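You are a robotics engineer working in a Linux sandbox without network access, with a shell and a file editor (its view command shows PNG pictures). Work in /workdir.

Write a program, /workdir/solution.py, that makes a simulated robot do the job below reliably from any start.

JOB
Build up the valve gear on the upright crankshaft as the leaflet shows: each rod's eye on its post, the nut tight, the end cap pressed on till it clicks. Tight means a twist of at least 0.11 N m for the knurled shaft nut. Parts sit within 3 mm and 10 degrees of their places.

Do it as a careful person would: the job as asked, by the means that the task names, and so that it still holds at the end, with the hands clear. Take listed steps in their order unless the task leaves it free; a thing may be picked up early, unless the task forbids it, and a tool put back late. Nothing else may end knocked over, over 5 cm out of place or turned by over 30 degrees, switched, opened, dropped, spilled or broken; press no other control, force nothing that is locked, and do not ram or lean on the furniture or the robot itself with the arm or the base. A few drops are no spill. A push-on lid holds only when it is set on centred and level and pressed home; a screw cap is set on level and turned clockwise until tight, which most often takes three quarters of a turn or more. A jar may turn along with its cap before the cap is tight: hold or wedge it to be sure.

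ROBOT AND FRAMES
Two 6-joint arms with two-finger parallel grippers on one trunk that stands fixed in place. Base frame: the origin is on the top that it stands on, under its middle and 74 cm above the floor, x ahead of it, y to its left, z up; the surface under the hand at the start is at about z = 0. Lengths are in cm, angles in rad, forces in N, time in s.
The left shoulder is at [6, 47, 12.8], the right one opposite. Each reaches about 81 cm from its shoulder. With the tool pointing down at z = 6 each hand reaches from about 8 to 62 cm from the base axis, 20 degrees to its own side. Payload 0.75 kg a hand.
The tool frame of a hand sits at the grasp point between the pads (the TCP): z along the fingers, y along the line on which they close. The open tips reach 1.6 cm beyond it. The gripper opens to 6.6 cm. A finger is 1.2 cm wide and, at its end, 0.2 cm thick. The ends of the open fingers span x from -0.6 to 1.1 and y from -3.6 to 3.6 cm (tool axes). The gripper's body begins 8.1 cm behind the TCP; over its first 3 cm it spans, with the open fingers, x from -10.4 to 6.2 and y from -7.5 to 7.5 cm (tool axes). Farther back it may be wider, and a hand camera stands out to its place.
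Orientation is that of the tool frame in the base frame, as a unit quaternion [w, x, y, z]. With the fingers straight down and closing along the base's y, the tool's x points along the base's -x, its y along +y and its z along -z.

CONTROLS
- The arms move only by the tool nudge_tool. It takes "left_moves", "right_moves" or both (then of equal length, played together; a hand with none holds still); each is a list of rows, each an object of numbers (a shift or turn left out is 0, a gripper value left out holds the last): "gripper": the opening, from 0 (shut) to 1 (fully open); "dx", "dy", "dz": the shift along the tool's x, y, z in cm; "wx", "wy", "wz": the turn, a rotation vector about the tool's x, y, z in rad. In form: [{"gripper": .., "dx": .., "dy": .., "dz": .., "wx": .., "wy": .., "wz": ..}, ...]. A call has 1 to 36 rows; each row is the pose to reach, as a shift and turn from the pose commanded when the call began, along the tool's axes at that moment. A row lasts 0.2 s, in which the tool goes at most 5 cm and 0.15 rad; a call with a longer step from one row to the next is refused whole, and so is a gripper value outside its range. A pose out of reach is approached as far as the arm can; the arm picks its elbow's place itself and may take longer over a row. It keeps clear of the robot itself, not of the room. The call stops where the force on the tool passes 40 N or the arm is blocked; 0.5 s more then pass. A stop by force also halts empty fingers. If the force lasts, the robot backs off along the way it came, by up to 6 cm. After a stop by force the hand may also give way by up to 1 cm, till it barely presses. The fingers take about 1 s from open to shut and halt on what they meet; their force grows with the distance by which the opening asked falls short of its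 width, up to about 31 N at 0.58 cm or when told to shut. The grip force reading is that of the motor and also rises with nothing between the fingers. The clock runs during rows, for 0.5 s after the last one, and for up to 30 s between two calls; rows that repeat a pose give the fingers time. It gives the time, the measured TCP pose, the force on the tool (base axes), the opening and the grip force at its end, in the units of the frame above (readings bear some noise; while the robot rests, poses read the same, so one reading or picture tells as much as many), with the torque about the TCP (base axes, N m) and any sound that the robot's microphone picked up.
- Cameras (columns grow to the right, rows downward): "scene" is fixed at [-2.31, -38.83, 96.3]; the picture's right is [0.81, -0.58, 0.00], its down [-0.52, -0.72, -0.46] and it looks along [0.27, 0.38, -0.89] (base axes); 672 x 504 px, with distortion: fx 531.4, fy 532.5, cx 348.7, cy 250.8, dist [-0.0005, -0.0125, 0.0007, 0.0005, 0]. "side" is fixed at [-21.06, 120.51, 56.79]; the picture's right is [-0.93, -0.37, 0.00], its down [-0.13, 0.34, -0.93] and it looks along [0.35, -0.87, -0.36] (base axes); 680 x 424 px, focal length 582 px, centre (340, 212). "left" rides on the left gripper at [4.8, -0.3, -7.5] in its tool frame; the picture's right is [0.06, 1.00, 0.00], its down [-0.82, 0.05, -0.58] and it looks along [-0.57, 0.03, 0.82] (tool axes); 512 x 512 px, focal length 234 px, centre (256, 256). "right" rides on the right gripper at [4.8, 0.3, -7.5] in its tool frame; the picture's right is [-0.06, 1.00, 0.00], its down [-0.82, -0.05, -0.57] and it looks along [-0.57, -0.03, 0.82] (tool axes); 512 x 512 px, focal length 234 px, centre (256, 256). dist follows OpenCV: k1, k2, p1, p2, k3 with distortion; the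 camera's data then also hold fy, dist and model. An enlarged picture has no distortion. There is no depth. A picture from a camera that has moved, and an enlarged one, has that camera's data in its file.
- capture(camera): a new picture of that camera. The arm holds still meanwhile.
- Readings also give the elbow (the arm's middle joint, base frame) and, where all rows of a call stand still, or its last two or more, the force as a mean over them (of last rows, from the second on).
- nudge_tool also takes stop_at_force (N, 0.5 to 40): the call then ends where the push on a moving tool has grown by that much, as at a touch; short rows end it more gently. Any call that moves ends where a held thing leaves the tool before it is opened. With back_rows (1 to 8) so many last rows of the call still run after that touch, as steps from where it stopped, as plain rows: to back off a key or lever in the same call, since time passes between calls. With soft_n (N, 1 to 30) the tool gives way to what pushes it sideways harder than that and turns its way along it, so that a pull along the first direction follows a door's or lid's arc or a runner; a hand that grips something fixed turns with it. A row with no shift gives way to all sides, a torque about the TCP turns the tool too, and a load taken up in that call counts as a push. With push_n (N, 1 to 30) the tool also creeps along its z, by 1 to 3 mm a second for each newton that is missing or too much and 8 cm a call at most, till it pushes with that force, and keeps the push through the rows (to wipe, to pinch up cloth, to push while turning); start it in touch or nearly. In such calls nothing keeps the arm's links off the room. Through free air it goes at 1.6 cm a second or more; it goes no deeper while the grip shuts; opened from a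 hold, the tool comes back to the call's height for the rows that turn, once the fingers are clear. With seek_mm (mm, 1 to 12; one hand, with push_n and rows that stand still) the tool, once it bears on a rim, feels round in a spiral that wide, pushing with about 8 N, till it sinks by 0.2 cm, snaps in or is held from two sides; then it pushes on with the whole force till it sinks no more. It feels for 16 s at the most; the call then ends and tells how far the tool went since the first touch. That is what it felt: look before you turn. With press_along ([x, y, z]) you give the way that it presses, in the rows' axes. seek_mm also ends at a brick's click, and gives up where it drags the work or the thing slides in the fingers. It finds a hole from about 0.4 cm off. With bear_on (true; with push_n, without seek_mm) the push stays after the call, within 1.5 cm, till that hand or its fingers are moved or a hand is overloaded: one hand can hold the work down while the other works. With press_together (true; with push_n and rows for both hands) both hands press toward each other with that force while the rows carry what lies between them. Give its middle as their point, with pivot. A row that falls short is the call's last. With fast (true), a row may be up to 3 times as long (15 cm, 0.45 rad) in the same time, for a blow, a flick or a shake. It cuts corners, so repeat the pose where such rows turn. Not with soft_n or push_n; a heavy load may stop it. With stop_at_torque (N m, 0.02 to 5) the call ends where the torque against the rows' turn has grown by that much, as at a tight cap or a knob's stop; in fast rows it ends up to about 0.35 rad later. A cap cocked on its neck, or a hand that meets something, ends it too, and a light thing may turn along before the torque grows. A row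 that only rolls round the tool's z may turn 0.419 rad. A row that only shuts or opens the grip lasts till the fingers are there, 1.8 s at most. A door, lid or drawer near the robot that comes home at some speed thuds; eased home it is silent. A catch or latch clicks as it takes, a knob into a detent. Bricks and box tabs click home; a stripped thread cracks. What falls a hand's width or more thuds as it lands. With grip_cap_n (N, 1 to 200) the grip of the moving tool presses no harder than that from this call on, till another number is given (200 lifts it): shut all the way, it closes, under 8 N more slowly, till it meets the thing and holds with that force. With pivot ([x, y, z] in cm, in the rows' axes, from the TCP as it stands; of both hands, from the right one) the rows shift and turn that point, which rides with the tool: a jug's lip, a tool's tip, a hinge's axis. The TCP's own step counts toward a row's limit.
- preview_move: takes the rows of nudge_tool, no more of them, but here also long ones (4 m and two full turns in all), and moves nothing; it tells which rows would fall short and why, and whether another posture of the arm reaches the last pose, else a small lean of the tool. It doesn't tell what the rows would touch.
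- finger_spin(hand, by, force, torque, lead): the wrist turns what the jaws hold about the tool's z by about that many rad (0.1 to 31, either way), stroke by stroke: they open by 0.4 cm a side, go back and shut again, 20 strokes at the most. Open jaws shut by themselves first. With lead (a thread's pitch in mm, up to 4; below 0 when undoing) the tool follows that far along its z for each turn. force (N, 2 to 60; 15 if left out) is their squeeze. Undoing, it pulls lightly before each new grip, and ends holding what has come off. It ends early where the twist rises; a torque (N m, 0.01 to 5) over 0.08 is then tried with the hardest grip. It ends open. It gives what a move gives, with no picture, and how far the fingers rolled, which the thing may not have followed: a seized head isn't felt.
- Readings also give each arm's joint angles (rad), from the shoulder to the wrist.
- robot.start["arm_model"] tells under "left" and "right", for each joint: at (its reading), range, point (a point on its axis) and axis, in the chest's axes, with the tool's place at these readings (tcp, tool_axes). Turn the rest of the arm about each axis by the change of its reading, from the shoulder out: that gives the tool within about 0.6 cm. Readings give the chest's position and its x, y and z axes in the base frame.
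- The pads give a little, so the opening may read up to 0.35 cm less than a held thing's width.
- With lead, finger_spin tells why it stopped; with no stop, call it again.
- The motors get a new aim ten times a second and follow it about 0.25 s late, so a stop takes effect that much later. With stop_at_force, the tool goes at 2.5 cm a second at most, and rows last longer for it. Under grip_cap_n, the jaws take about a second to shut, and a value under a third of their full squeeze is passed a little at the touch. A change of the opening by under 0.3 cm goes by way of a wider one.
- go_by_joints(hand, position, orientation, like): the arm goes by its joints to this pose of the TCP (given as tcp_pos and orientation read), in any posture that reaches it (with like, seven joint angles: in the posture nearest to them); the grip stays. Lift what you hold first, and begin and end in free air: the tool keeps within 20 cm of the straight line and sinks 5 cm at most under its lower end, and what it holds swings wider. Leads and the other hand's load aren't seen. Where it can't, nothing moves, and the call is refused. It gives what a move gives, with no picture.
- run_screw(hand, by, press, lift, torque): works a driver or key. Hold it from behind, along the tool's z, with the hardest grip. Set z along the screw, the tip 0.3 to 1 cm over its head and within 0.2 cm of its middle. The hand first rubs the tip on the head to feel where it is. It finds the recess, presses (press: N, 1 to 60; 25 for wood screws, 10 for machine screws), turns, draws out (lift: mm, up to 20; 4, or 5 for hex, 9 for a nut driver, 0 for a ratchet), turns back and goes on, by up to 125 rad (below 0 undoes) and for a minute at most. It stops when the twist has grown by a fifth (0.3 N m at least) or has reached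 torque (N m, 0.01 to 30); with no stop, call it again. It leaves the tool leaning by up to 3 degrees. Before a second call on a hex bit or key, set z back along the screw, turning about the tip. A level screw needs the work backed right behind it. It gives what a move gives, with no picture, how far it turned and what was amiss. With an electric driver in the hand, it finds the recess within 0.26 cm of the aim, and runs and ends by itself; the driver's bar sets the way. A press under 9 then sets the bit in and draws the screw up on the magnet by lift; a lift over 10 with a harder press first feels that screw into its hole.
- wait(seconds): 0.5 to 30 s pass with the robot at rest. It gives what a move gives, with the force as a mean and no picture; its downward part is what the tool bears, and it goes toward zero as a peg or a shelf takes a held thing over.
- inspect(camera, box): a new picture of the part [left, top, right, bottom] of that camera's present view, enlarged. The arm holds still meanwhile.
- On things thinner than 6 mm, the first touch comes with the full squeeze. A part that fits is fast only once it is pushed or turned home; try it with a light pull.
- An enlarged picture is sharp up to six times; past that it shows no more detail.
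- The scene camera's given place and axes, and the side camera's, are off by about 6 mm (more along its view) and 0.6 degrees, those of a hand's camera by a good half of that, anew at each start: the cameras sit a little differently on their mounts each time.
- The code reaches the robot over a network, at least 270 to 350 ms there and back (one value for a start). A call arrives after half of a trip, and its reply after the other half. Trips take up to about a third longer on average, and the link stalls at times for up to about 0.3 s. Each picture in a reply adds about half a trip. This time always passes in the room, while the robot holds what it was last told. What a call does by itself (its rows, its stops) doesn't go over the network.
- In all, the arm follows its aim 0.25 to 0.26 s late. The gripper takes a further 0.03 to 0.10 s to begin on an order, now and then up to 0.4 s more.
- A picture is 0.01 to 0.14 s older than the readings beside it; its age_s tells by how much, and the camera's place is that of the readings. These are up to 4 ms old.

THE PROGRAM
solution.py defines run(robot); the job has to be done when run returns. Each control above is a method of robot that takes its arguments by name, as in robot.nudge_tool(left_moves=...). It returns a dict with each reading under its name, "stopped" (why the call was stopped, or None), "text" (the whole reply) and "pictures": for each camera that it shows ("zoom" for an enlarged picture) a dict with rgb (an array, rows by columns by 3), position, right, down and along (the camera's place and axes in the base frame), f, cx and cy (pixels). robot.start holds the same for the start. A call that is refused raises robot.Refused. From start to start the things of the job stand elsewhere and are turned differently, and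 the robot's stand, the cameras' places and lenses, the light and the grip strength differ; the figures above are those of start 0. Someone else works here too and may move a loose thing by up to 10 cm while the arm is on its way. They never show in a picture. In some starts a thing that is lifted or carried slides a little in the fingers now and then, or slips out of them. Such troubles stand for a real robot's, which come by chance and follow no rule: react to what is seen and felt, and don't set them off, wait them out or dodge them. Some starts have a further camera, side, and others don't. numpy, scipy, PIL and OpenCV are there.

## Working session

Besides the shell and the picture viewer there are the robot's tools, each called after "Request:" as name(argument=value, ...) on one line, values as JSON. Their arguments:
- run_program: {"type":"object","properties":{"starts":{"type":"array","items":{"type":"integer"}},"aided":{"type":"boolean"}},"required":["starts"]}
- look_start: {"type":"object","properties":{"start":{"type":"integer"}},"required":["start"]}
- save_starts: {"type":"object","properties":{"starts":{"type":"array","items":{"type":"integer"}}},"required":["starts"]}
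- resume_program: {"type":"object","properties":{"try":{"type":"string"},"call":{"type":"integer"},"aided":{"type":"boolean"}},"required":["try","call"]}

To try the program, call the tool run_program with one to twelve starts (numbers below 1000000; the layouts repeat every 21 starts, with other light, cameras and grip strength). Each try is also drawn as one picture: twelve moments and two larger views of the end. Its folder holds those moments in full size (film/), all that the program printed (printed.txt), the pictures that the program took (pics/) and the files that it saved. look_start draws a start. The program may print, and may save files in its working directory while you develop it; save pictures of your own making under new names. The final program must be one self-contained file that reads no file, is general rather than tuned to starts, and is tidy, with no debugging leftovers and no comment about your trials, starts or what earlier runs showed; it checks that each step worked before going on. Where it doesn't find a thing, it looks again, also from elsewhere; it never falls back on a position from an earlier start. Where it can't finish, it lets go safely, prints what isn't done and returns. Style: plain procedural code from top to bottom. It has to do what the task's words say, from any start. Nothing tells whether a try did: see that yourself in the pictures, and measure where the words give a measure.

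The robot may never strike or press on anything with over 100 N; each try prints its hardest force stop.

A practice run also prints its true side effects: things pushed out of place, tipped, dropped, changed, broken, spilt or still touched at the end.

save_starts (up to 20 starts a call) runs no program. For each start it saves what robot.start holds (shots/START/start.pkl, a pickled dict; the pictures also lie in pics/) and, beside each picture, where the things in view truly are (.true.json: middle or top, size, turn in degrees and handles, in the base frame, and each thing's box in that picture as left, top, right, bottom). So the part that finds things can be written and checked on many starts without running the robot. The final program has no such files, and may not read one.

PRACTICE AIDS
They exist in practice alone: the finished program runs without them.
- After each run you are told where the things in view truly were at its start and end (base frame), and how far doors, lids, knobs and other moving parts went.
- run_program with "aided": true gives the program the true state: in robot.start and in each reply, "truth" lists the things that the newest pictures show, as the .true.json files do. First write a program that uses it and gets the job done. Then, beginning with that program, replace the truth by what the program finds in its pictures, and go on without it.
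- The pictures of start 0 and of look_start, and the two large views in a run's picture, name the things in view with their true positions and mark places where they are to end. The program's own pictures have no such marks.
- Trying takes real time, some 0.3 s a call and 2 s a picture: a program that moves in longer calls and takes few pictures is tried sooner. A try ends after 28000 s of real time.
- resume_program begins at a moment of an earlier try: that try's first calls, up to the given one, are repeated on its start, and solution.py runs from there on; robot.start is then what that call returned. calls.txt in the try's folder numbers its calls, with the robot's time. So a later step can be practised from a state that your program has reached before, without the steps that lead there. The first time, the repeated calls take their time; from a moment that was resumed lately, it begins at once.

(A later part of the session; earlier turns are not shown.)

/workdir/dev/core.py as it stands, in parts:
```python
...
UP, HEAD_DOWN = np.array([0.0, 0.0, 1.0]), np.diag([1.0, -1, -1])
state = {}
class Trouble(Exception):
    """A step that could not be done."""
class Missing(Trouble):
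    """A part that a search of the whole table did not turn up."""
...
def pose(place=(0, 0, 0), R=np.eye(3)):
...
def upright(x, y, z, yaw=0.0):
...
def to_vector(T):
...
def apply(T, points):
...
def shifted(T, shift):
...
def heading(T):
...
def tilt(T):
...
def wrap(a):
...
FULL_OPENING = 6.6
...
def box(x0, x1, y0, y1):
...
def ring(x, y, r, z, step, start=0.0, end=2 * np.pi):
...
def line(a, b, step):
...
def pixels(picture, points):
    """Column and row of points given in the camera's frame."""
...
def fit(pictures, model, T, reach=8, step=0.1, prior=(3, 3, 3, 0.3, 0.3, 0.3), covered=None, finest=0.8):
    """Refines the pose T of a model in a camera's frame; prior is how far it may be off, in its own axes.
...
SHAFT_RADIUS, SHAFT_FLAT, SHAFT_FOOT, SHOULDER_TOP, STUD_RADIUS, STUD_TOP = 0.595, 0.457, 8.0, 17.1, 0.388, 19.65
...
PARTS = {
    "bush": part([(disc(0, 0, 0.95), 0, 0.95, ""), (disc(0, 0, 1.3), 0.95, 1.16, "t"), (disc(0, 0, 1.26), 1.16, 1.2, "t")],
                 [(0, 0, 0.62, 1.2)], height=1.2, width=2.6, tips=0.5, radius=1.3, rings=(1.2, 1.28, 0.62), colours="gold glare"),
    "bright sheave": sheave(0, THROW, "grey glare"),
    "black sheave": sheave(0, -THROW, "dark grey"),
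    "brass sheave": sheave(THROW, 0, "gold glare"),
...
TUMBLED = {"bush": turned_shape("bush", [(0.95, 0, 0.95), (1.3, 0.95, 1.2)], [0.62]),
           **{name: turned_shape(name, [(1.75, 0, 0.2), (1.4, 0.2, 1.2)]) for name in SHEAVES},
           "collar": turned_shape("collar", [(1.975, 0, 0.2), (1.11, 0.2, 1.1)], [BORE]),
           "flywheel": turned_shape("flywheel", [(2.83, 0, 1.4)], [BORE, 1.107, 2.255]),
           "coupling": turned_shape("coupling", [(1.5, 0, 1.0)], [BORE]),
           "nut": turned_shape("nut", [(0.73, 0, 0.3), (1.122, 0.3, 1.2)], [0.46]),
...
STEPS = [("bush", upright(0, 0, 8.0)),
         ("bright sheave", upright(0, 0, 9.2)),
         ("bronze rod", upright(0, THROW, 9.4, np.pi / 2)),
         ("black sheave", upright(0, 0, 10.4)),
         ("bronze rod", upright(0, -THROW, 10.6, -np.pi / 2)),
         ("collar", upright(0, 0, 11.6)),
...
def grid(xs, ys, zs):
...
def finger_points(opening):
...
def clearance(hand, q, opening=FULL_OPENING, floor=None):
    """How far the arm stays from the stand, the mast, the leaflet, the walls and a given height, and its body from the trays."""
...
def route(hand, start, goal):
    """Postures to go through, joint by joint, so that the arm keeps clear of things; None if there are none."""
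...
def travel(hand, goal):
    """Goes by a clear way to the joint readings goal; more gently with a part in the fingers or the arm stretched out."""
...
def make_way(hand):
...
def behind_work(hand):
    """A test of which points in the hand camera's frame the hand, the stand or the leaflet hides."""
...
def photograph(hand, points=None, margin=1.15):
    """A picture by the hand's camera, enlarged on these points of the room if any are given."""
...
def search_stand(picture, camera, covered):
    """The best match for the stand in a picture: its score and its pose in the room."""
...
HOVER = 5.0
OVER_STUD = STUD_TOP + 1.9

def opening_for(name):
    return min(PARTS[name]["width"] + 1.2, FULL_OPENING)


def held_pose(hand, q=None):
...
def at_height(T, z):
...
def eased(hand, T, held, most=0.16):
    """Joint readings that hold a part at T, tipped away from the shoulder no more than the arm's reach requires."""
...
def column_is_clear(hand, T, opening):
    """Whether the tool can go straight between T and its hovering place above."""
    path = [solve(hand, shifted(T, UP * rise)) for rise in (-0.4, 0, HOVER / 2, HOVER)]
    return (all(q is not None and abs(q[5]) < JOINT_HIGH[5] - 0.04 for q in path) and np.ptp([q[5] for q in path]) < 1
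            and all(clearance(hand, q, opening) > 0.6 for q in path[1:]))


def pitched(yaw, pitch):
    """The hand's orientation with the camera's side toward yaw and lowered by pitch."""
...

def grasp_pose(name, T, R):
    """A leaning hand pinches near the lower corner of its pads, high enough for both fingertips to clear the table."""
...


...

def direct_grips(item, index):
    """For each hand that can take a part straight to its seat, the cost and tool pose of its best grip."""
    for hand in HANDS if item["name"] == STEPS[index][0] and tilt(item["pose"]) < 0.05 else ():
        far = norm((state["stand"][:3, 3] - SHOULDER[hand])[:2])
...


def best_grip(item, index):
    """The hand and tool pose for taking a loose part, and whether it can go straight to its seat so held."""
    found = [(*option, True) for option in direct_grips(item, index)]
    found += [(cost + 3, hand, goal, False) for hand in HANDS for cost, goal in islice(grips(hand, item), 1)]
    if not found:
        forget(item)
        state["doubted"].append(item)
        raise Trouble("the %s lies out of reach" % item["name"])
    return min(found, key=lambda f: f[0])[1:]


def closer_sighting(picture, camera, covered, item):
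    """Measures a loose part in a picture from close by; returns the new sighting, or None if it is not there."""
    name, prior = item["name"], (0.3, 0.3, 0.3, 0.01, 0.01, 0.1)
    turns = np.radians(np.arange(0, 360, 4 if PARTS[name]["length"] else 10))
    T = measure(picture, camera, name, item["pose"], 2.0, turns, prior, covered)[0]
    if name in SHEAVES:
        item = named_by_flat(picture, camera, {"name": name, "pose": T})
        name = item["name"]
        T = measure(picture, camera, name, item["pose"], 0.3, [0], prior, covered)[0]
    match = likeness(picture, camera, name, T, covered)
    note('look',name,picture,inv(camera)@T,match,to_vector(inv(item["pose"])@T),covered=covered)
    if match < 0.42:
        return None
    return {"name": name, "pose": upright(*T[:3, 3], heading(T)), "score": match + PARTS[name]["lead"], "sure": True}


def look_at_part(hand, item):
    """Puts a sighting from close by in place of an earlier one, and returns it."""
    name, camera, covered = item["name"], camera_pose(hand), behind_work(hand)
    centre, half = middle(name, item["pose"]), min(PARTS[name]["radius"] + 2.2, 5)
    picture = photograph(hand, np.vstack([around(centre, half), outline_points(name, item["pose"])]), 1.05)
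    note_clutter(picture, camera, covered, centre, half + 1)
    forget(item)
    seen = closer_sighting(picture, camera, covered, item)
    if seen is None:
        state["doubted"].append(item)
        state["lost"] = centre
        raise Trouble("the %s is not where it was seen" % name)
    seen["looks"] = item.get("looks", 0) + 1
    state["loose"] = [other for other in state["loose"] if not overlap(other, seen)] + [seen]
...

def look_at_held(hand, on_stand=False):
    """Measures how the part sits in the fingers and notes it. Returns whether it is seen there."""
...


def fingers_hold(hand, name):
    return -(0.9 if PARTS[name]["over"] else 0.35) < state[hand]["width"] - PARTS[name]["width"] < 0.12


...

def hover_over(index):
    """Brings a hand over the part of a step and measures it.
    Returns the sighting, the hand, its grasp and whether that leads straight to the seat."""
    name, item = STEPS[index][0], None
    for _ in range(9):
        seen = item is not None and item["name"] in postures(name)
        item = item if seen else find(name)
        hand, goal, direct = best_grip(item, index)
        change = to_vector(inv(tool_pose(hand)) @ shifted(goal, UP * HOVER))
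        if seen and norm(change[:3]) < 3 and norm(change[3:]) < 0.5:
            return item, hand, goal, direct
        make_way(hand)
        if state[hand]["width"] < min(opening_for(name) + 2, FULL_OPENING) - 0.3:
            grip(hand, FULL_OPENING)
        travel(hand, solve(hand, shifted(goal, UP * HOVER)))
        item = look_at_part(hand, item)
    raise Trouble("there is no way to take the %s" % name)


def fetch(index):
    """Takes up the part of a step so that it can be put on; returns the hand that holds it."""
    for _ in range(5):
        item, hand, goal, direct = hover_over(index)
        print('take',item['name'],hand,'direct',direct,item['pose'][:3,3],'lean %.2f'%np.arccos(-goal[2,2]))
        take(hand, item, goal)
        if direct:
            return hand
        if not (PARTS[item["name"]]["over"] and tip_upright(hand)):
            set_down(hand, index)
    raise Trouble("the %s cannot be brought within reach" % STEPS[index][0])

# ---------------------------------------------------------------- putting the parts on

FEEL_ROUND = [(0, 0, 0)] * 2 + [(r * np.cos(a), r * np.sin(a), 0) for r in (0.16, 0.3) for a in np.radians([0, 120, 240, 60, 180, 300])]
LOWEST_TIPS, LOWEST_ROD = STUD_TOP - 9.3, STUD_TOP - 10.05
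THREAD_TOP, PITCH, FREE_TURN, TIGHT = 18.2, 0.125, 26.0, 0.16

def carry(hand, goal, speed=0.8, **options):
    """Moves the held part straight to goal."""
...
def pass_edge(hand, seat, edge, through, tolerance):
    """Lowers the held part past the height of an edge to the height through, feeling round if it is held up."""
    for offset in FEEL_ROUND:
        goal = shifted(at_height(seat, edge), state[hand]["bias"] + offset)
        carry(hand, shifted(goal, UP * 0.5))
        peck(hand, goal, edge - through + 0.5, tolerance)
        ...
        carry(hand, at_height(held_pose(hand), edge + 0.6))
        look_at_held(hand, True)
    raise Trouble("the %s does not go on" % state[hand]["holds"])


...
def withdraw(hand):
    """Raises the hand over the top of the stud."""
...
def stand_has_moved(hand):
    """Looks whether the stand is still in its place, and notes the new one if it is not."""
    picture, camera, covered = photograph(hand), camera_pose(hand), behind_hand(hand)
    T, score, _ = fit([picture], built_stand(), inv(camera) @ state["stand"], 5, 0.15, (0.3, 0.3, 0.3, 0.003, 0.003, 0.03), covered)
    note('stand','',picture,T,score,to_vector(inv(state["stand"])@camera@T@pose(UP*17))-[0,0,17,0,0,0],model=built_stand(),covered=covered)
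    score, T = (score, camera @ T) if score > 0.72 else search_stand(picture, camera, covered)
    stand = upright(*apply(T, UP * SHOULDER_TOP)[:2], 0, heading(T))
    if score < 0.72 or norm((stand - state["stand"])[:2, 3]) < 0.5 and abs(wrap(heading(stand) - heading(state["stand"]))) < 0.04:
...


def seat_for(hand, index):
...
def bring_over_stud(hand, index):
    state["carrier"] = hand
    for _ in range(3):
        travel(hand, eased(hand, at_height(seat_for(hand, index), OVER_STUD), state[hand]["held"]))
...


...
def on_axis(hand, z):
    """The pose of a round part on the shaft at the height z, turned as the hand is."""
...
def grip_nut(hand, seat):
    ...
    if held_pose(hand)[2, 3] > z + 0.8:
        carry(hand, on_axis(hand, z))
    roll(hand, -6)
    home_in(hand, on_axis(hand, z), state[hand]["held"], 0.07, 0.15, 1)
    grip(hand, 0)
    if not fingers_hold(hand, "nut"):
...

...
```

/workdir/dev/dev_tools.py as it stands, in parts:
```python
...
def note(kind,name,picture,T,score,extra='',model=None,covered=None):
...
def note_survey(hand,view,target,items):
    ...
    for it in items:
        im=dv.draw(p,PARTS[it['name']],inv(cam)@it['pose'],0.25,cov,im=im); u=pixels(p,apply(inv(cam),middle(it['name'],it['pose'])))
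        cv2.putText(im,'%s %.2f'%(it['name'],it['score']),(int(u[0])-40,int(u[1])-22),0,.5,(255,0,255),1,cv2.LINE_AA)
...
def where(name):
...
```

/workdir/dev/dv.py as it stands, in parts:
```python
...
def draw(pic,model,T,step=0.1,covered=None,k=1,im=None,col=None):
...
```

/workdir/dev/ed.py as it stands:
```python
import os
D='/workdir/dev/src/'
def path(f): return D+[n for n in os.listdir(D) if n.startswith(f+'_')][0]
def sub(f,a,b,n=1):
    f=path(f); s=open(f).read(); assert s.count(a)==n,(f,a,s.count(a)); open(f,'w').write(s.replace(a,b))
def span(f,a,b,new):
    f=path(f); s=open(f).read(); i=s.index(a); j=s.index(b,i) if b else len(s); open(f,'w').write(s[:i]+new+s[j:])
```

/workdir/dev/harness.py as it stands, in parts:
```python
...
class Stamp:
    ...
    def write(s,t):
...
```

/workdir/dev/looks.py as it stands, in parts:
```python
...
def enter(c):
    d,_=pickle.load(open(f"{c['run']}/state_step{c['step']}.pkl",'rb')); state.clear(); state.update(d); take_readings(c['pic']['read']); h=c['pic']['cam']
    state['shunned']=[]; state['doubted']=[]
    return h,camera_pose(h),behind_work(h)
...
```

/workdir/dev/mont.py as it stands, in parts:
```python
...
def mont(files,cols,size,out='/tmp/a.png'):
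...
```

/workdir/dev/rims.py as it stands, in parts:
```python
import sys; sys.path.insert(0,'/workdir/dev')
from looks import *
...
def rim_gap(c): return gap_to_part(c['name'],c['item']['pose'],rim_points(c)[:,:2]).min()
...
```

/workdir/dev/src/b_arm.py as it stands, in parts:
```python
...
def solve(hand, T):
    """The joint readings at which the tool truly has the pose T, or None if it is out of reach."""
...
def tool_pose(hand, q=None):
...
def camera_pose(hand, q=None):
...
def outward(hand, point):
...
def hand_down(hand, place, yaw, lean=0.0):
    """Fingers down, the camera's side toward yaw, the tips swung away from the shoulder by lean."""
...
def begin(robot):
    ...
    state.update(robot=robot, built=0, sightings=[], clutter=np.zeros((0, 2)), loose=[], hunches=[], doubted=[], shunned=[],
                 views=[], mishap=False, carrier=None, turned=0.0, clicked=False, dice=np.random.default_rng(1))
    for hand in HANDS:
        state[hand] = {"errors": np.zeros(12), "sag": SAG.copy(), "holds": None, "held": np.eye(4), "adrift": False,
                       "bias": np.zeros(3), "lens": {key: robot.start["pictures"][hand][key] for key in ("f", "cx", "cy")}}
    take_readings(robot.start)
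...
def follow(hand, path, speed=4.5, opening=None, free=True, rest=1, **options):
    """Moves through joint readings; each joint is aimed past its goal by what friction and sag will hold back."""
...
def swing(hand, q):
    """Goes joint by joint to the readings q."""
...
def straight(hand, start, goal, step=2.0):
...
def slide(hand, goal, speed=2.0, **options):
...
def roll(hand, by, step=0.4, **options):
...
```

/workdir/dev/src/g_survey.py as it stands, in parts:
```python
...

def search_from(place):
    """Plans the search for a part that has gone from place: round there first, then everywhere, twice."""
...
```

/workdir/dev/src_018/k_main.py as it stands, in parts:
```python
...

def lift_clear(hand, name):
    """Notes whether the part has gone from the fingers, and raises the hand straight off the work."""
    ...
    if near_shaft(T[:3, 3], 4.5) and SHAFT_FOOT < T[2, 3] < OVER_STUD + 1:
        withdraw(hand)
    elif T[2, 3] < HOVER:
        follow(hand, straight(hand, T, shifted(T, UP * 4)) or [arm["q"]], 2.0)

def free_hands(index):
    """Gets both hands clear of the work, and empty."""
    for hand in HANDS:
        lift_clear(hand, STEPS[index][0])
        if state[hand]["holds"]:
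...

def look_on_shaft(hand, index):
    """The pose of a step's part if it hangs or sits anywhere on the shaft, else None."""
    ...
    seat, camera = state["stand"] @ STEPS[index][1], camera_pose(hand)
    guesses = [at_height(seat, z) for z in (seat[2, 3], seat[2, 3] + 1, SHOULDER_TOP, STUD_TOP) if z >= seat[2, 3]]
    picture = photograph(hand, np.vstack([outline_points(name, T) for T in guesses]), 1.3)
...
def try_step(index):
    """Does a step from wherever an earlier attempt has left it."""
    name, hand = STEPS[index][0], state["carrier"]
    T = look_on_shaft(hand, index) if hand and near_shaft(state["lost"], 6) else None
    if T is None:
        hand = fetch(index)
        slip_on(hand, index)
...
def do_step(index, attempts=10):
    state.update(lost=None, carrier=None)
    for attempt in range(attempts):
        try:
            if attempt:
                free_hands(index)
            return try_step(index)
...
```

```bash
cd /workdir; python3 - <<'E'
import sys; sys.path.insert(0,'dev')
from ed import *
span('g','def search_from(',None,'''def plan_search(lost=None):
    """Plans where to look for a part: round the place where one went astray, then everywhere, twice."""
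    state["lost"] = lost
    state["rounds"] = [(place, turned) for turned, shift in ((1.0, 0), (-1.0, 6)) for place in table_places(shift)]
    if lost is not None:
        state["leads"] = [(np.r_[lost[:2] + shift, 0.5], 0) for shift in ((0, 0), (8, 8), (-8, 8), (-8, -8), (8, -8))]


def find(name):
    """A sighting of a loose part; where there is none, goes on with the search."""
    while not best_sighting(name):
        if not state["rounds"]:
            raise Missing("the %s is not found within reach" % name)
        state["mishap"] = True
        overlook(*(state["leads"] or state["rounds"]).pop(0), name)
    return best_sighting(name)
''')
sub('b','''                 views=[], mishap=False,''','''                 leads=[], mishap=False,''')
sub('b','''"holds": None, "held": np.eye(4), "adrift": False,
''','''"holds": None, "held": np.eye(4), "adrift": False,
''')
sub('h','''def opening_for(name):
    return min(PARTS[name]["width"] + 1.2, FULL_OPENING)
''','''def opening_for(name, T=np.eye(4)):
    """How far the fingers open for a part; for a tumbled one, wide enough for its flange."""
    model = PARTS[name]
    return min((2 * model["radius"] if tilt(T) > 0 and name in TUMBLED else model["width"]) + 1.0, FULL_OPENING)
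''')
span('h','def grasp_pose(','def direct_grips(','''def levelling_pitch(held):
    """The hand's pitch at which a part that it holds this way is upright."""
    return np.arctan2(-held[0, 2], -held[2, 2])


def pinch_point(name, T):
    """Where the fingertips close on a part; on a tumbled one, under the middle of its widest disc that is off the floor."""
    model = PARTS[name]
    if tilt(T) == 0 or name not in TUMBLED:
        return apply(T, (*model["centre"], model["tips"]))
    floor = lowest_point(name, T)
    discs = [(shape[2], apply(T, (*shape[:2], (low + high) / 2))) for shape, low, high, _ in TUMBLED[name]["solids"]]
    point = max(discs, key=lambda d: (d[1][2] > floor + 0.4, d[0]))[1]
    return np.r_[point[:2], max(point[2] - 0.55, floor + 0.3)]


def grasp_pose(point, R, opening):
    """A leaning hand pinches near the lower corner of its pads, high enough for both fingertips to clear the table."""
    corner = 0.7 * np.clip(R[2, 0], -0.55, 0.55)
    rise = (0.46 - abs(corner)) * abs(R[2, 0]) + max(0, (opening / 2 + 0.1) * abs(R[2, 1]) - 0.2)
    return pose(point + UP * rise - R @ (PINCH - (corner, 0, 0)), R)


def finger_gaps(goal, opening, points):
    """How far points lie from the open fingers and the space between them."""
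    x, y, z = (apply(inv(goal), points) - PINCH).T
    return np.max([abs(x) - 0.46 + 0.3 * z, abs(y) - opening / 2 - 0.4 + 0.44 * z, z], axis=0)


def grips(hand, item, level_only=False):
    """Tool poses in which the hand can take a loose part, each with its cost, the best first."""
    name, T = item["name"], item["pose"]
    point, opening, found = pinch_point(name, T), opening_for(name, T), []
    others = [outline_points(other["name"], other["pose"]) for other in state["loose"] if not overlap(other, item)]
    solid = np.vstack([item.get("rims", np.zeros((0, 3))), *others])
    solid = solid[norm(solid - point, axis=1) < 7]
    vague = state["clutter"][norm(state["clutter"] - point[:2], axis=1) < 6]
    vague = vague[gap_to_part(name, T, vague) > 0.35]
    vague = np.c_[vague, np.full(len(vague), point[2] + 0.4)]
    inward = np.angle(-outward(hand, point)[:2] @ [1, 1j])
    yaws = heading(T) + np.array([0, np.pi]) if PARTS[name]["length"] else inward + np.radians(np.arange(0, 360, 6))
    turns = [(pitched(yaw, 0), along) for yaw in yaws for along in (0, -0.2, 0.2)]
    if not level_only:
        turns += [(hand_down(hand, point, yaw, lean)[:3, :3], 0) for lean in np.arange(-5, 5) * 0.15 if lean for yaw in yaws]
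        turns += [(pitched(yaw, pitch), 0) for pitch in (-0.7, -0.6, -0.45, -0.25, 0.25, 0.45, 0.6, 0.7) for yaw in yaws]
    back = shifted(tool_pose(hand), -UP * HOVER)
    for R, along in turns:
        goal = grasp_pose(point + along * R[:, 0], R, opening)
        gap = finger_gaps(goal, opening, solid).min(initial=1)
        cost = 6 / (1 + np.exp((gap - 0.1) / 0.08)) + 4 * max(-gap, 0) + 2 * abs(along)
        cost += np.exp(-(np.maximum(finger_gaps(goal, opening, vague), 0) / 0.3) ** 2).sum() / (45 if item["sure"] else 15)
        cost += sum(4 * (old[:3, 1] @ R[:, 1]) ** 8 for old in state["shunned"] if norm((old - goal)[:2, 3]) < 2)
        pitch = levelling_pitch(R.T @ T[:3, :3])
        cost += 3 * np.arccos(min(-R[2, 2], 1)) + 8 * abs(pitch - np.clip(pitch, -0.75, 1.0)) + 10 * abs(R[:, 1] @ T[:3, 2])
        cost += 0.15 * abs(wrap(heading(R) - inward))
        cost -= 0.5 * item.get("looks", 0) * (norm((back - goal)[:3, 3]) < 3 and np.trace(back[:3, :3].T @ R) > 2.98)
        found.append((cost, goal))
    return ((cost, goal) for cost, goal in sorted(found, key=lambda f: f[0]) if column_is_clear(hand, goal, opening))


''')
sub('h','''    path = [solve(hand, shifted(T, UP * rise)) for rise in (-0.4, 0, HOVER / 2, HOVER)]
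    return (all(q is not None and abs(q[5]) < JOINT_HIGH[5] - 0.04 for q in path) and np.ptp([q[5] for q in path]) < 1
            and all(clearance(hand, q, opening) > 0.6 for q in path[1:]))
''','''    path = []
    for rise in (HOVER, HOVER / 2, 0, -0.4):
        path.append(solve(hand, shifted(T, UP * rise)))
        if path[-1] is None or abs(path[-1][5]) > JOINT_HIGH[5] - 0.04 or abs(path[-1][5] - path[0][5]) > 1:
            return False
    return all(clearance(hand, q, opening) > 0.6 for q in path[:3])
''')
sub('h','''if item["name"] == STEPS[index][0] and tilt(item["pose"]) < 0.05 else ():''','''if item["name"] == STEPS[index][0] and tilt(item["pose"]) == 0 else ():''')
span('h','def best_grip(','def look_at_held(','''def best_grip(item, index):
    """The hand and tool pose for taking a loose part, and whether it can go straight to its seat so held; or None."""
    found = [(*option, True) for option in direct_grips(item, index)]
    found += [(cost + 3, hand, goal, False) for hand in HANDS for cost, goal in islice(grips(hand, item), 1)]
    return min(found, key=lambda f: f[0])[1:] if found else None


def closer_sighting(picture, camera, covered, item):
    """Measures a loose part in a picture from close by; returns the new sighting, or None if it is not there.
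    Once something has gone amiss, the part may lie in any posture."""
    name, T, is_rod = item["name"], item["pose"], PARTS[item["name"]]["length"] > 0
    if state["mishap"] and not is_rod:
        T, share = posture_of(picture, camera, covered, name, floor_under(middle(name, T)), 2.0)
        note('posture',name,picture,inv(camera)@T,share,'%.2f'%tilt(T),model=TUMBLED[name],covered=covered)
        if tilt(T) > 0.12:
            share -= 0.15 * (not has_own_colour(picture, camera, name, T))
            return {"name": name, "pose": T, "score": share, "sure": True} if share > 0.42 else None
        T = pose(middle(name, T) - middle(name, np.eye(4)))
    tipped = 0.15 if state["mishap"] and is_rod else 0.01
    prior, turns = (0.3, 0.3, 0.3, tipped, tipped, 0.1), np.radians(np.arange(0, 360, 4 if is_rod else 10))
    T = measure(picture, camera, name, T, 2.0, turns, prior, covered)[0]
    if name in SHEAVES:
        other = named_by_flat(picture, camera, {"name": name, "pose": T})
        name = other["name"]
        T = measure(picture, camera, name, other["pose"], 0.3, [0], prior, covered)[0]
    match = likeness(picture, camera, name, T, covered)
    note('look',name,picture,inv(camera)@T,match,to_vector(inv(item["pose"])@T),covered=covered)
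    T = T if is_rod and tilt(T) > 0.07 else upright(*T[:3, 3], heading(T))
    return {"name": name, "pose": T, "score": match + PARTS[name]["lead"], "sure": True} if match > 0.42 else None


def give_up(item):
    forget(item)
    state["doubted"].append(item)


def look_at_part(hand, item):
    """Puts a sighting from close by in place of an earlier one, and returns it; None if the part is not there."""
    name, camera, covered = item["name"], camera_pose(hand), behind_work(hand)
    centre, half = middle(name, item["pose"]), min(PARTS[name]["radius"] + 2.2, 5)
    picture = photograph(hand, np.vstack([around(centre, half), outline_points(name, item["pose"])]), 1.05)
    note_clutter(picture, camera, covered, centre, half + 1)
    seen = closer_sighting(picture, camera, covered, item)
    if seen is None:
        print('GONE',name,centre,item['score'])
        give_up(item)
        if item["score"] > 0.55:
            plan_search(centre)
        return None
    forget(item)
    seen["looks"] = item.get("looks", 0) + 1
    if name in TUMBLED:
        seen["rims"] = np.vstack([item.get("rims", np.zeros((0, 3))), rims_beside(picture, camera, covered, seen["name"], seen["pose"])])
    state["loose"] = [other for other in state["loose"] if not overlap(other, seen)] + [seen]
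    state["hunches"] = [other for other in state["hunches"] if other["name"] != seen["name"]]
    return seen


''')
span('h','def fingers_hold(','def hover_over(','''def fingers_hold(hand, name, tumbled=False):
    widths = [2 * shape[2] for shape, *_ in TUMBLED[name]["solids"]] if tumbled and name in TUMBLED else [PARTS[name]["width"]]
    return min(widths) - 0.35 < state[hand]["width"] < max(widths) + 0.12


def take(hand, item, goal):
    name, T, item["looks"] = item["name"], item["pose"], 0
    state[hand]["opening"], level = opening_for(name, T), upright(*pinch_point(name, T), 0)
    slide(hand, shifted(goal, UP * 1.7), opening=state[hand]["opening"])
    home_in(hand, shifted(level, UP * 1.7), inv(goal) @ level, 0.2, 0.6, 0.06)
    state["shunned"].append(goal)
    for height in (0.7, 0):
        slide(hand, shifted(goal, UP * height), 1.0)
        if (tool_pose(hand) - goal)[2, 3] > height + 0.3 and state["reply"][hand + "_ft_force"][2] > 12:
            raise Trouble("a fingertip lands on something beside the %s" % name)
    home_in(hand, level, inv(goal) @ level, 0.12, 0.12, 0.03, 4)
    if (tool_pose(hand) - goal)[2, 3] > 0.3:
        raise Trouble("the fingers do not get down beside the %s" % name)
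    print('at grasp',(tool_pose(hand)-goal)[:3,3])
    grip(hand, 0)
    print('width',state[hand]['width'],state['reply'][hand+'_grasp_force'])
    if not fingers_hold(hand, name, tilt(T) > 0):
        raise Trouble("the fingers did not close on the %s" % name)
    state["shunned"].pop()
    state[hand].update(holds=name, held=inv(goal) @ T)
    forget(item)
    state["clutter"] = state["clutter"][gap_to_part(name, T, state["clutter"]) > 0.6]
    slide(hand, shifted(goal, UP * HOVER))


def open_fingers(hand):
    state[hand]["holds"] = None
    grip(hand, state[hand]["opening"])


def free_spots(shape):
    """Poses on the bare table or a tray's floor that leave room round these points (x, y), the roomiest and handiest first."""
    taken = cKDTree(np.vstack([state["clutter"], apply(state["stand"], grid(np.arange(-5, 8), np.arange(-9, 10), [0]))[:, :2],
                               *[outline_points(item["name"], item["pose"])[:, :2] for item in state["loose"]]]))
    spots = [upright(x, y, 0, yaw) for x, y, yaw in grid(np.arange(10, 47, 2.0), np.arange(-36, 37, 2.0), np.arange(12) * np.pi / 6)]
    rooms = [taken.query(np.vstack([apply(T, shape), T[:3, 3]])[:, :2], distance_upper_bound=3)[0].min() for T in spots]
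    costs = [np.hypot(T[0, 3] - 14, T[1, 3]) / 10 - min(room, 2.5) for T, room in zip(spots, rooms)]
    return [spots[i] for i in np.argsort(costs) if rooms[i] > 0.8]


def release_pose(hand):
    """The tool pose over the origin that holds its part on the table, as nearly upright as the hand's body allows."""
    name, held = state[hand]["holds"], state[hand]["held"]
    pitch = levelling_pitch(held)
    T = pose(R=pitched(0, np.clip(pitch, -0.8, np.clip(pitch - 0.45, 0.8, 1.2))))
    lowest = min(lowest_point(name, T @ held), apply(T, HAND_BODY)[:, 2].min() - 1.9, apply(T, PINCH)[2] - 0.2)
    return shifted(T, -np.r_[middle(name, T @ held)[:2], lowest])


def set_down(hand, index):
    """Puts the held part where a hand can take it on to its seat. One that cannot be brought upright is let go
    tipped toward that as far as may be, so that it topples the rest of the way."""
    name = state[hand]["holds"]
    unsure = not look_at_held(hand) if abs(levelling_pitch(state[hand]["held"])) < 0.75 else False
    release, held = release_pose(hand), state[hand]["held"]
    topples = tilt(release @ held) > 0.5 or unsure
    shape = np.vstack([outline_points(name, release @ held), apply(release, finger_points(state[hand]["opening"])[::8])])
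    for spot in free_spots(shape):
        goal, T = spot @ release, spot @ release @ held
        landed = {"name": name, "pose": upright(*T[:2, 3], 0.2, heading(T)), "score": 2, "sure": True}
        if (column_is_clear(hand, goal, state[hand]["opening"]) and (topples or any(direct_grips(landed, index)))
                and route(hand, state[hand]["q"], solve(hand, shifted(goal, UP * HOVER)))):
            break
    else:
        raise Trouble("there is no free place for the %s" % name)
    travel(hand, solve(hand, shifted(goal, UP * HOVER)))
    for height in (3, 2.2, 1.4, 0.6, -0.35) if unsure else (1.2, -0.35):
        slide(hand, shifted(goal, UP * height), 0.8 if height < 1 else 2.0, free=False)
        if (tool_pose(hand) - goal)[2, 3] > height + 0.9:
            break
    print('set down',name,'%.2f %.2f'%(levelling_pitch(held),tilt(T)),goal[:3,3],(tool_pose(hand)-goal)[:3,3],unsure)
    if (tool_pose(hand) - goal)[2, 3] > 0.9 and not unsure:
        state["clutter"] = np.vstack([state["clutter"], outline_points(name, T)[:, :2]])
        raise Trouble("something lies where the %s was to go" % name)
    open_fingers(hand)
    if topples:
        plan_search(spot[:3, 3])
    else:
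        state["loose"].append(landed)
    slide(hand, shifted(goal, UP * HOVER))


''')
span('h','def hover_over(',None,'''def hover_over(index):
    """Brings a hand over the part of a step and measures it.
    Returns the sighting, the hand, its grasp and whether that leads straight to the seat."""
    name, item = STEPS[index][0], None
    for _ in range(25):
        seen = item is not None and item["name"] == name
        item = item if seen else find(name)
        choice = best_grip(item, index)
        if choice is None:
            print('UNREACHABLE',item['name'],item['pose'][:3,3])
            give_up(item)
            item = None
            continue
        hand, goal, _ = choice
        change = to_vector(inv(tool_pose(hand)) @ shifted(goal, UP * HOVER))
        if seen and norm(change[:3]) < 3 and norm(change[3:]) < 0.5:
            return item, *choice
        make_way(hand)
        if state[hand]["width"] < min(opening_for(name, item["pose"]) + 2, FULL_OPENING) - 0.3:
            grip(hand, FULL_OPENING)
        travel(hand, solve(hand, shifted(goal, UP * HOVER)))
        item = look_at_part(hand, item)
    raise Trouble("there is no way to take the %s" % name)


def fetch(index):
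    """Takes up the part of a step so that it can be put on; returns the hand that holds it."""
    for _ in range(8):
        item, hand, goal, direct = hover_over(index)
        print('take',item['name'],hand,'direct',direct,item['pose'][:3,3],'tilt %.2f lean %.2f'%(tilt(item['pose']),np.arccos(-goal[2,2])),'gap %.2f'%finger_gaps(goal,opening_for(item['name'],item['pose']),item.get('rims',np.zeros((0,3)))).min(initial=1),where(item['name']) if state['mishap'] else '')
        take(hand, item, goal)
        if direct:
            return hand
        set_down(hand, index)
    raise Trouble("the %s cannot be brought within reach" % STEPS[index][0])
''')
sub('b','''"holds": None, "held": np.eye(4), "adrift": False,
                       "bias": np.zeros(3), ''','''"holds": None, "held": np.eye(4), "opening": FULL_OPENING,
                       "adrift": False, "bias": np.zeros(3),
                       ''')
E
grep -n "grasp_pose\|opening_for\|fingers_hold\|free_spots" dev/src/[jk]*.py
```

```text
dev/src/j_assemble.py:161:    if not fingers_hold(hand, "nut"):
dev/src/j_assemble.py:189:            grip(hand, opening_for("nut"))
dev/src/k_main.py:13:        if not fingers_hold(hand, arm["holds"]):
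dev/src/k_main.py:16:    if not arm["holds"] and arm["width"] < opening_for(name) - 0.3:
dev/src/k_main.py:17:        grip(hand, opening_for(name))
dev/src/k_main.py:59:        state[hand]["held"] = inv(grasp_pose(name, T, pitched(heading(tool_pose(hand)), 0))) @ T
dev/src/k_main.py:60:    grip(hand, opening_for(name))
dev/src/k_main.py:65:    if not fingers_hold(hand, name):
```

```bash
cd /workdir; python3 - <<'E'
import sys; sys.path.insert(0,'dev')
from ed import *
span('h','def set_down(','def hover_over(','''def set_down(hand, index):
    """Puts the held part where a hand can take it on to its seat. One that cannot be brought upright is let go
    tipped toward that as far as may be, so that it topples the rest of the way."""
    name, opening = state[hand]["holds"], state[hand]["opening"]
    stays = abs(levelling_pitch(state[hand]["held"])) < 0.75 and look_at_held(hand)
    release, held = release_pose(hand), state[hand]["held"]
    for spot in free_spots(np.vstack([outline_points(name, release @ held), apply(release, finger_points(opening)[::8])])):
        goal, T = spot @ release, spot @ release @ held
        landed = {"name": name, "pose": upright(*T[:2, 3], 0.2, heading(T)), "score": 2, "sure": True}
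        if (column_is_clear(hand, goal, opening) and (not stays or any(direct_grips(landed, index)))
                and route(hand, state[hand]["q"], solve(hand, shifted(goal, UP * HOVER)))):
            break
    else:
        raise Trouble("there is no free place for the %s" % name)
    travel(hand, solve(hand, shifted(goal, UP * HOVER)))
    for height in (1.2, -0.35) if stays else (2.6, 1.6, 0.6, -0.35):
        slide(hand, shifted(goal, UP * height), 0.8 if height < 1 else 2.0, free=False)
        if (tool_pose(hand) - goal)[2, 3] > height + 0.9:
            break
    print('set down',name,'%.2f %.2f'%(levelling_pitch(held),tilt(T)),goal[:3,3],(tool_pose(hand)-goal)[:3,3],stays)
    if stays and (tool_pose(hand) - goal)[2, 3] > 0.9:
        state["clutter"] = np.vstack([state["clutter"], outline_points(name, T)[:, :2]])
        raise Trouble("something lies where the %s was to go" % name)
    open_fingers(hand)
    if stays:
        state["loose"].append(landed)
    else:
        plan_search(spot[:3, 3])
    slide(hand, shifted(goal, UP * HOVER))


''')
sub('j','''    """Lowers the held part past the height of an edge to the height through, feeling round if it is held up."""
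    for offset in FEEL_ROUND:
''','''    """Lowers the held part past the height of an edge to the height through, feeling round if it is held up."""
    seen = True
    for offset in FEEL_ROUND:
''')
sub('j','''        look_at_held(hand, True)
    raise Trouble("the %s does not go on" % state[hand]["holds"])
''','''        seen_before, seen = seen, look_at_held(hand, True)
        if not (seen or seen_before) or tilt(held_pose(hand)) > 0.25:
            break
    raise Trouble("the %s does not go on" % state[hand]["holds"])
''')
span('j','''    T, score, _ = fit([picture], built_stand(), inv(camera) @ state["stand"], 5''','''    stand = upright(*apply(T, UP * SHOULDER_TOP)''','''    for shift in [(0, 0, 0), *ring(0, 0, 0.8, 0, 1)[0]]:
        T, score, _ = fit([picture], built_stand(), inv(camera) @ shifted(state["stand"], shift), 5, 0.15,
                          (0.3, 0.3, 0.3, 0.003, 0.003, 0.03), covered)
        note('stand','',picture,T,score,to_vector(inv(state["stand"])@camera@T@pose(UP*17))-[0,0,17,0,0,0],model=built_stand(),covered=covered)
        if score > 0.72:
            break
    score, T = (score, camera @ T) if score > 0.72 else search_stand(picture, camera, covered)
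''')
sub('j','''    state["carrier"] = hand
''','''    state["carrier"] = hand, state[hand]["held"]
''')
sub('j','''        carry(hand, on_axis(hand, z))
    roll(hand, -6)
''','''        carry(hand, on_axis(hand, z))
    home_in(hand, on_axis(hand, z), state[hand]["held"], 0.15, 0.4, 1)
    roll(hand, -6)
''')
span('k','def lift_clear(','def free_hands(','''def lift_clear(hand):
    """Notes whether the part has gone from the fingers, and raises the hand straight off the work."""
    arm = state[hand]
    if arm["holds"]:
        grip(hand, 0, 6)
        if arm["width"] < min(PARTS[arm["holds"]]["width"] - 0.4, 2 * SHAFT_RADIUS + 0.05):
            print('LOST',arm['holds'],held_pose(hand)[:3,3],arm['width'],where(arm['holds']))
            arm["holds"] = None
            plan_search(held_pose(hand)[:3, 3])
    if not arm["holds"] and arm["width"] < arm["opening"] - 0.3:
        open_fingers(hand)
    if arm["adrift"]:
        swing(hand, arm["q"])
    T = tool_pose(hand)
    if near_shaft(T[:3, 3], 4.5) and SHAFT_FOOT < T[2, 3] < OVER_STUD + 1:
        follow(hand, [eased(hand, shifted(T, UP * rise), np.eye(4), 0.3) for rise in ...])
    elif T[2, 3] < HOVER + 1:
        follow(hand, straight(hand, T, shifted(T, UP * 4)) or [arm["q"]], 2.0)


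''')
sub('k','''        follow(hand, [eased(hand, shifted(T, UP * rise), np.eye(4), 0.3) for rise in ...])
''','''        withdraw(hand)
''')
sub('k','lift_clear(hand, STEPS[index][0])','lift_clear(hand)')
span('k','def look_on_shaft(','''    guesses = [at_height''','''def look_over_stand(index):
    """Brings the empty hand that last carried a part to the stand back over it, and checks the stand's place."""
    hand, state[hand]["held"] = state["carrier"]
    make_way(hand)
    grip(hand, FULL_OPENING)
    travel(hand, eased(hand, at_height(seat_for(hand, index), OVER_STUD), state[hand]["held"]))
    stand_has_moved(hand)
    return hand


def look_on_shaft(hand, index):
    """The pose of a step's part if it hangs or sits anywhere on the shaft, else None."""
    name, seat, camera = STEPS[index][0], state["stand"] @ STEPS[index][1], camera_pose(hand)
''')
sub('k','''inv(grasp_pose(name, T, pitched(heading(tool_pose(hand)), 0))) @ T
    grip(hand, opening_for(name))
''','''inv(grasp_pose(pinch_point(name, T), pitched(heading(tool_pose(hand)), 0), 0)) @ T
    state[hand]["opening"] = opening_for(name)
    open_fingers(hand)
''')
sub('k','''    name, hand = STEPS[index][0], state["carrier"]
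    T = look_on_shaft(hand, index) if hand and near_shaft(state["lost"], 6) else None
    if T is None:
''','''    name, T = STEPS[index][0], None
    if state["carrier"]:
        hand = look_over_stand(index)
        if near_shaft(state["lost"], 6):
            T = look_on_shaft(hand, index)
            plan_search(state["lost"])
    if T is None:
        state.update(carrier=None, lost=None)
''')
sub('k','''    state.update(lost=None, carrier=None)
    for attempt in range(attempts):
        try:
            if attempt:
''','''    state["carrier"] = None
    plan_search()
    for attempt in range(attempts):
        try:
            if attempt:
                state["mishap"] = True
''')
E
sed -i 's/    hand, state\[hand\]\["held"\] = state\["carrier"\]/    hand, held = state["carrier"]\n    state[hand]["held"] = held/' dev/src/k_main.py
python3 dev/build.py; python3 dev/undef.py; sed -n 1,125p dev/src/k_main.py
```

```text
undefined {'note', 'save', 'note_survey'} unused {'run', '_'}

# ---------------------------------------------------------------- setting things right after a mishap

def near_shaft(place, reach):
    return place is not None and norm((place - state["stand"][:3, 3])[:2]) < reach


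def lift_clear(hand):
    """Notes whether the part has gone from the fingers, and raises the hand straight off the work."""
    arm = state[hand]
    if arm["holds"]:
        grip(hand, 0, 6)
        if arm["width"] < min(PARTS[arm["holds"]]["width"] - 0.4, 2 * SHAFT_RADIUS + 0.05):
            print('LOST',arm['holds'],held_pose(hand)[:3,3],arm['width'],where(arm['holds']))
            arm["holds"] = None
            plan_search(held_pose(hand)[:3, 3])
    if not arm["holds"] and arm["width"] < arm["opening"] - 0.3:
        open_fingers(hand)
    if arm["adrift"]:
        swing(hand, arm["q"])
    T = tool_pose(hand)
    if near_shaft(T[:3, 3], 4.5) and SHAFT_FOOT < T[2, 3] < OVER_STUD + 1:
        withdraw(hand)
    elif T[2, 3] < HOVER + 1:
        follow(hand, straight(hand, T, shifted(T, UP * 4)) or [arm["q"]], 2.0)


def free_hands(index):
    """Gets both hands clear of the work, and empty."""
    for hand in HANDS:
        lift_clear(hand)
        if state[hand]["holds"]:
            set_down(hand, index)


def look_over_stand(index):
    """Brings the empty hand that last carried a part to the stand back over it, and checks the stand's place."""
    hand, held = state["carrier"]
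    state[hand]["held"] = held
    make_way(hand)
    grip(hand, FULL_OPENING)
    travel(hand, eased(hand, at_height(seat_for(hand, index), OVER_STUD), state[hand]["held"]))
    stand_has_moved(hand)
    return hand


def look_on_shaft(hand, index):
    """The pose of a step's part if it hangs or sits anywhere on the shaft, else None."""
    name, seat, camera = STEPS[index][0], state["stand"] @ STEPS[index][1], camera_pose(hand)
    guesses = [at_height(seat, z) for z in (seat[2, 3], seat[2, 3] + 1, SHOULDER_TOP, STUD_TOP) if z >= seat[2, 3]]
    picture = photograph(hand, np.vstack([outline_points(name, T) for T in guesses]), 1.3)
    covered, found = behind(built_stand(), inv(camera) @ state["stand"], behind_fingers(hand)), []
    for guess in guesses:
        rod = PARTS[name]["length"] > 0
        T = measure(picture, camera, name, guess, 1.0, np.radians(np.arange(0, 360, 5)), (0.3, 0.3, 0.3, 0.08, 0.08, 0.1), covered, rod)[0]
        found.append((likeness(picture, camera, name, T, covered), T))
    match, T = max(found, key=lambda f: f[0])
    note('shaft',name,picture,inv(camera)@T,match,(to_vector(inv(seat)@T),[round(float(f[0]),2) for f in found],where(name)),covered=covered)
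    return T if match > 0.5 else None


def take_off(hand, name, T):
    """Takes a part that sits badly on the shaft and lifts it off again."""
    T = upright(*T[:2, 3], max(T[2, 3], LOWEST_ROD), heading(T))
    if not PARTS[name]["length"]:
        state[hand]["held"] = inv(grasp_pose(pinch_point(name, T), pitched(heading(tool_pose(hand)), 0), 0)) @ T
    state[hand]["opening"] = opening_for(name)
    open_fingers(hand)
    carry(hand, at_height(T, OVER_STUD))
    carry(hand, T, 1.5)
    home_in(hand, T, state[hand]["held"], 0.1, 0.12, 0.03, 4)
    grip(hand, 0)
    if not fingers_hold(hand, name):
        raise Trouble("the fingers did not close on the %s" % name)
    state[hand]["holds"], state["lost"] = name, None
    withdraw(hand)


# ---------------------------------------------------------------- the job

def get_ready():
    """Finds the stand and the leaflet, learns the arms' errors and looks over the table."""
    find_stand()
    find_leaflet()
    for hand, views in zip(HANDS[::1 if state["stand"][1, 3] > 0 else -1], (6, 5)):
        calibrate(hand, views)
    find_leaflet()
    print('stand',state['stand'][:3,3],heading(state['stand']))
    for place in table_places():
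        overlook(place)
    print('loose',[(i['name'],round(float(i['score']),2)) for i in state['loose']])


def try_step(index):
    """Does a step from wherever an earlier attempt has left it."""
    name, T = STEPS[index][0], None
    if state["carrier"]:
        hand = look_over_stand(index)
        if near_shaft(state["lost"], 6):
            T = look_on_shaft(hand, index)
            plan_search(state["lost"])
    if T is None:
        state.update(carrier=None, lost=None)
        hand = fetch(index)
        slip_on(hand, index)
    elif not is_seated(name, T, state["stand"] @ STEPS[index][1]):
        take_off(hand, name, T)
        slip_on(hand, index)
    if name == "nut":
        tighten(hand, state["stand"] @ STEPS[index][1])
    if name == "cap" and not state["clicked"]:
        press_home(hand, state["stand"] @ STEPS[index][1])
    withdraw(hand)


def do_step(index, attempts=10):
    state["carrier"] = None
    plan_search()
    for attempt in range(attempts):
        try:
            if attempt:
                state["mishap"] = True
                free_hands(index)
            return try_step(index)
        except (Trouble, state["robot"].Refused) as trouble:
```

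```bash
cd /workdir; python3 - <<'E'
import sys; sys.path.insert(0,'dev')
s=open('dev/looks.py').read()
s=s.replace("state['shunned']=[]; state['doubted']=[]","state.update(shunned=[],doubted=[],hunches=[],mishap=False,leads=[])")
open('dev/looks.py','w').write(s)
s=open('dev/dev_tools.py').read()
s=s.replace("im=dv.draw(p,PARTS[it['name']],","im=dv.draw(p,TUMBLED[it['name']] if tilt(it['pose'])>0 and it['name'] in TUMBLED else PARTS[it['name']],")
open('dev/dev_tools.py','w').write(s)
E
cat > /tmp/g.py <<'E'
import sys; sys.path.insert(0,'/workdir/dev')
from rims import *
import core; core.note=lambda *a,**k:0
def true_rims(c):
    out=[]
    for t in c['trays']:
        for d in (0,0.15,0.3):
            a,b=np.array(t['size'][:2])/2-d; T=upright(*t['centre'][:2],1.3,np.radians(t['yaw'])); B=box(-a,a,-b,b)
            for p,q in zip(B,np.roll(B,-1,0)): out.append(apply(T,line([*p,0],[*q,0],0.1)[0]))
    return np.vstack(out)+np.r_[(middle(c['name'],c['item']['pose'])-middle(c['name'],c['true']))[:2],0]
N=[c for c in C if rim_gap(c)<1.6 and not PARTS[c['name']]['length']]
N=[c for i,c in enumerate(N) if i==0 or (c['run'],c['name'])!=(N[i-1]['run'],N[i-1]['name'])]
print(len(N))
for c in N:
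    h,cam,cov=enter(c); it=dict(c['item']); name=it['name']; pic=dict(c['pic']); t0=time.time()
    note_clutter(pic,cam,cov,middle(name,it['pose']),min(PARTS[name]['radius']+2.2,5)+1)
    it['rims']=rims_beside(pic,cam,cov,name,it['pose']); t1=time.time()
    idx=c['step'] if STEPS[c['step']][0]==name else [n for n,_ in STEPS].index(name)
    hand,goal,direct=best_grip(it,idx); R=true_rims(c); op=opening_for(name); t2=time.time()
    best=max(finger_gaps(grasp_pose(pinch_point(name,it['pose']),pitched(y,0),op),op,R).min() for y in np.arange(0,6.28,0.05))
    print(c['run'][-7:],c['n'],name,'rim %.2f'%rim_gap(c),'n',len(it['rims']),'direct',direct,'lean %.2f'%np.arccos(-goal[2,2]),'seen %.2f true %.2f best %.2f'%(finger_gaps(goal,op,it['rims']).min(initial=1),finger_gaps(goal,op,R).min(),best),'%.1f %.1f'%(t1-t0,t2-t1))
E
timeout 550 python3 /tmp/g.py
```

```text
36
_start1 85 brass sheave rim 0.30 n 142 direct False lean 0.00 seen 1.00 true 1.16 best 1.28 0.2 1.3
_start1 431 coupling rim 1.25 n 357 direct False lean 0.30 seen 0.40 true 0.41 best 0.25 0.4 1.2
_start1 587 cap rim 1.35 n 253 direct False lean 0.00 seen -0.26 true 0.39 best 1.28 0.3 1.2
_start2 165 black sheave rim 1.40 n 133 direct True lean 0.00 seen 0.62 true 0.69 best 2.40 0.2 0.6
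_start2 208 collar rim 0.45 n 345 direct False lean 0.00 seen 0.98 true 1.17 best 1.36 0.3 0.6
_start3 81 bright sheave rim 1.00 n 184 direct True lean 0.00 seen 0.98 true 1.03 best 2.00 0.2 0.6
_start3 197 brass sheave rim 0.20 n 96 direct False lean 0.00 seen 0.66 true 0.65 best 1.02 0.3 0.6
_start3 380 coupling rim 0.35 n 299 direct False lean 0.00 seen 0.74 true 0.89 best 0.93 0.3 0.6
_start3 423 nut rim 0.20 n 164 direct False lean 0.00 seen 0.46 true 0.46 best 0.60 0.3 0.6
_start5 204 collar rim 0.25 n 58 direct False lean 0.00 seen 0.59 true 0.63 best 1.27 0.3 0.6
_start5 437 coupling rim 1.45 n 149 direct False lean 0.00 seen 0.50 true 0.87 best 2.13 0.3 0.6
_start5 641 cap rim 0.95 n 138 direct False lean 0.00 seen 0.45 true 0.40 best 0.92 0.3 0.5
_start7 331 flywheel rim 0.20 n 251 direct False lean 0.00 seen 0.41 true 0.37 best 1.64 0.4 0.6
_start8 315 collar rim 1.24 n 83 direct False lean 0.00 seen 0.68 true 0.71 best 2.47 0.3 0.3
_start8 359 flywheel rim 0.83 n 153 direct False lean 0.15 seen 0.13 true 0.62 best 2.74 0.3 0.4
start11 251 collar rim 1.25 n 57 direct True lean 0.00 seen 0.77 true 0.75 best 2.46 0.2 0.7
start11 414 flywheel rim 0.70 n 296 direct False lean 0.00 seen 0.54 true 0.74 best 2.84 0.3 0.7
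start12 144 black sheave rim 0.60 n 90 direct True lean 0.00 seen 0.83 true 0.79 best 1.52 0.2 0.4
start12 367 flywheel rim 1.30 n 151 direct False lean 0.25 seen 1.00 true 2.72 best 3.25 0.3 0.3
start12 412 coupling rim 0.45 n 183 direct False lean 0.00 seen 0.55 true 0.87 best 1.17 0.2 0.4
start12 456 nut rim 0.30 n 273 direct False lean 0.00 seen 0.64 true 0.59 best 0.63 0.2 0.4
start13 89 bright sheave rim 0.70 n 249 direct True lean 0.00 seen 0.65 true 1.14 best 1.56 0.1 0.4
start13 136 black sheave rim 0.20 n 111 direct True lean 0.00 seen 0.84 true 0.89 best 1.17 0.2 0.4
start13 375 coupling rim 0.45 n 285 direct False lean 0.30 seen 0.46 true 0.54 best 0.08 0.3 0.4
start13 579 cap rim 0.65 n 107 direct False lean 0.00 seen 0.64 true 0.63 best 0.70 0.2 0.4
start15 127 bright sheave rim 0.30 n 109 direct True lean 0.00 seen 1.00 true 1.23 best 1.28 0.1 0.4
start15 433 nut rim 1.50 n 109 direct False lean 0.00 seen 0.48 true 0.50 best 1.93 0.2 0.4
start15 562 cap rim 0.15 n 108 direct False lean 0.00 seen 0.39 true 0.34 best 0.16 0.2 0.4
start16 367 flywheel rim 0.16 n 172 direct False lean 0.00 seen 0.57 true 0.62 best 2.03 0.3 0.3
start17 352 flywheel rim 0.80 n 60 direct False lean 0.00 seen 0.81 true 2.13 best 2.64 0.3 0.4
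start19 84 bright sheave rim 1.32 n 193 direct True lean 0.00 seen 0.67 true 0.93 best 2.28 0.1 0.4
start19 351 flywheel rim 1.19 n 124 direct False lean 0.00 seen 1.00 true 1.45 best 1.77 0.3 0.4
start19 420 nut rim 1.56 n 133 direct False lean 0.00 seen 1.00 true 1.19 best 1.32 0.2 0.4
start20 278 collar rim 0.12 n 307 direct False lean 0.00 seen 0.73 true 0.58 best 1.31 0.2 0.3
start20 367 coupling rim 0.32 n 80 direct False lean 0.25 seen 0.44 true 0.45 best 0.90 0.2 0.4
start20 409 nut rim 1.39 n 54 direct False lean 0.00 seen 0.58 true 0.66 best 1.74 0.2 0.3
```

```bash
cd /workdir; for a in "016_start8 315" "020_start15 433" "020_start19 420" "020_start19 351" "016_start5 437" "020_start20 409" "020_start12 456" "016_start1 587" "020_start17 352" "020_start11 414"; do set -- $a; awk -v n=$2 -F'[][]' '$2>=n && /take /{print FILENAME,$0; exit}' runs/$1/out.txt; done
cat > /tmp/g2.py <<'E'
import sys; sys.path.insert(0,'/workdir/dev')
from rims import *
ims=[]
for c in C:
    if (c['run'][-7:],c['n']) not in (('_start1',587),('_start8',359),('start12',367),('start20',367),('_start1',431),('start13',375)): continue
    h,cam,cov=enter(c); P=rims_beside(c['pic'],cam,cov,c['name'],c['item']['pose']); im=c['pic']['rgb'][:,:,::-1].copy()
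    for u in pixels(c['pic'],apply(inv(cam),P)): cv2.circle(im,(int(u[0]),int(u[1])),2,(255,0,255),-1)
    ims.append(im)
mont(ims,3,400)
E
python3 /tmp/g2.py
```

```text
runs/016_start8/out.txt [315] take collar right direct False [ 27.657 -16.653   0.402] lean 0.00
runs/020_start15/out.txt [433] take nut right direct False [ 42.599 -10.878   0.532] lean 0.00
runs/020_start19/out.txt [422] take nut right direct False [45.031 -6.053  0.651] lean 0.00
runs/020_start19/out.txt [351] take flywheel right direct False [ 43.985 -21.287   0.571] lean 0.00
runs/016_start5/out.txt [437] take coupling right direct False [ 43.257 -19.237   0.289] lean 0.00
runs/020_start20/out.txt [409] take nut right direct False [ 43.645 -11.369   0.423] lean 0.00
runs/020_start12/out.txt [456] take nut right direct False [ 22.559 -23.596   0.206] lean 0.00
runs/016_start1/out.txt [587] take cap right direct False [ 48.935 -15.717   0.165] lean 0.00
runs/020_start17/out.txt [352] take flywheel right direct False [ 32.78  -31.821  -0.213] lean 0.00
runs/020_start11/out.txt [414] take flywheel right direct False [ 36.812 -13.042   0.515] lean 0.00
```

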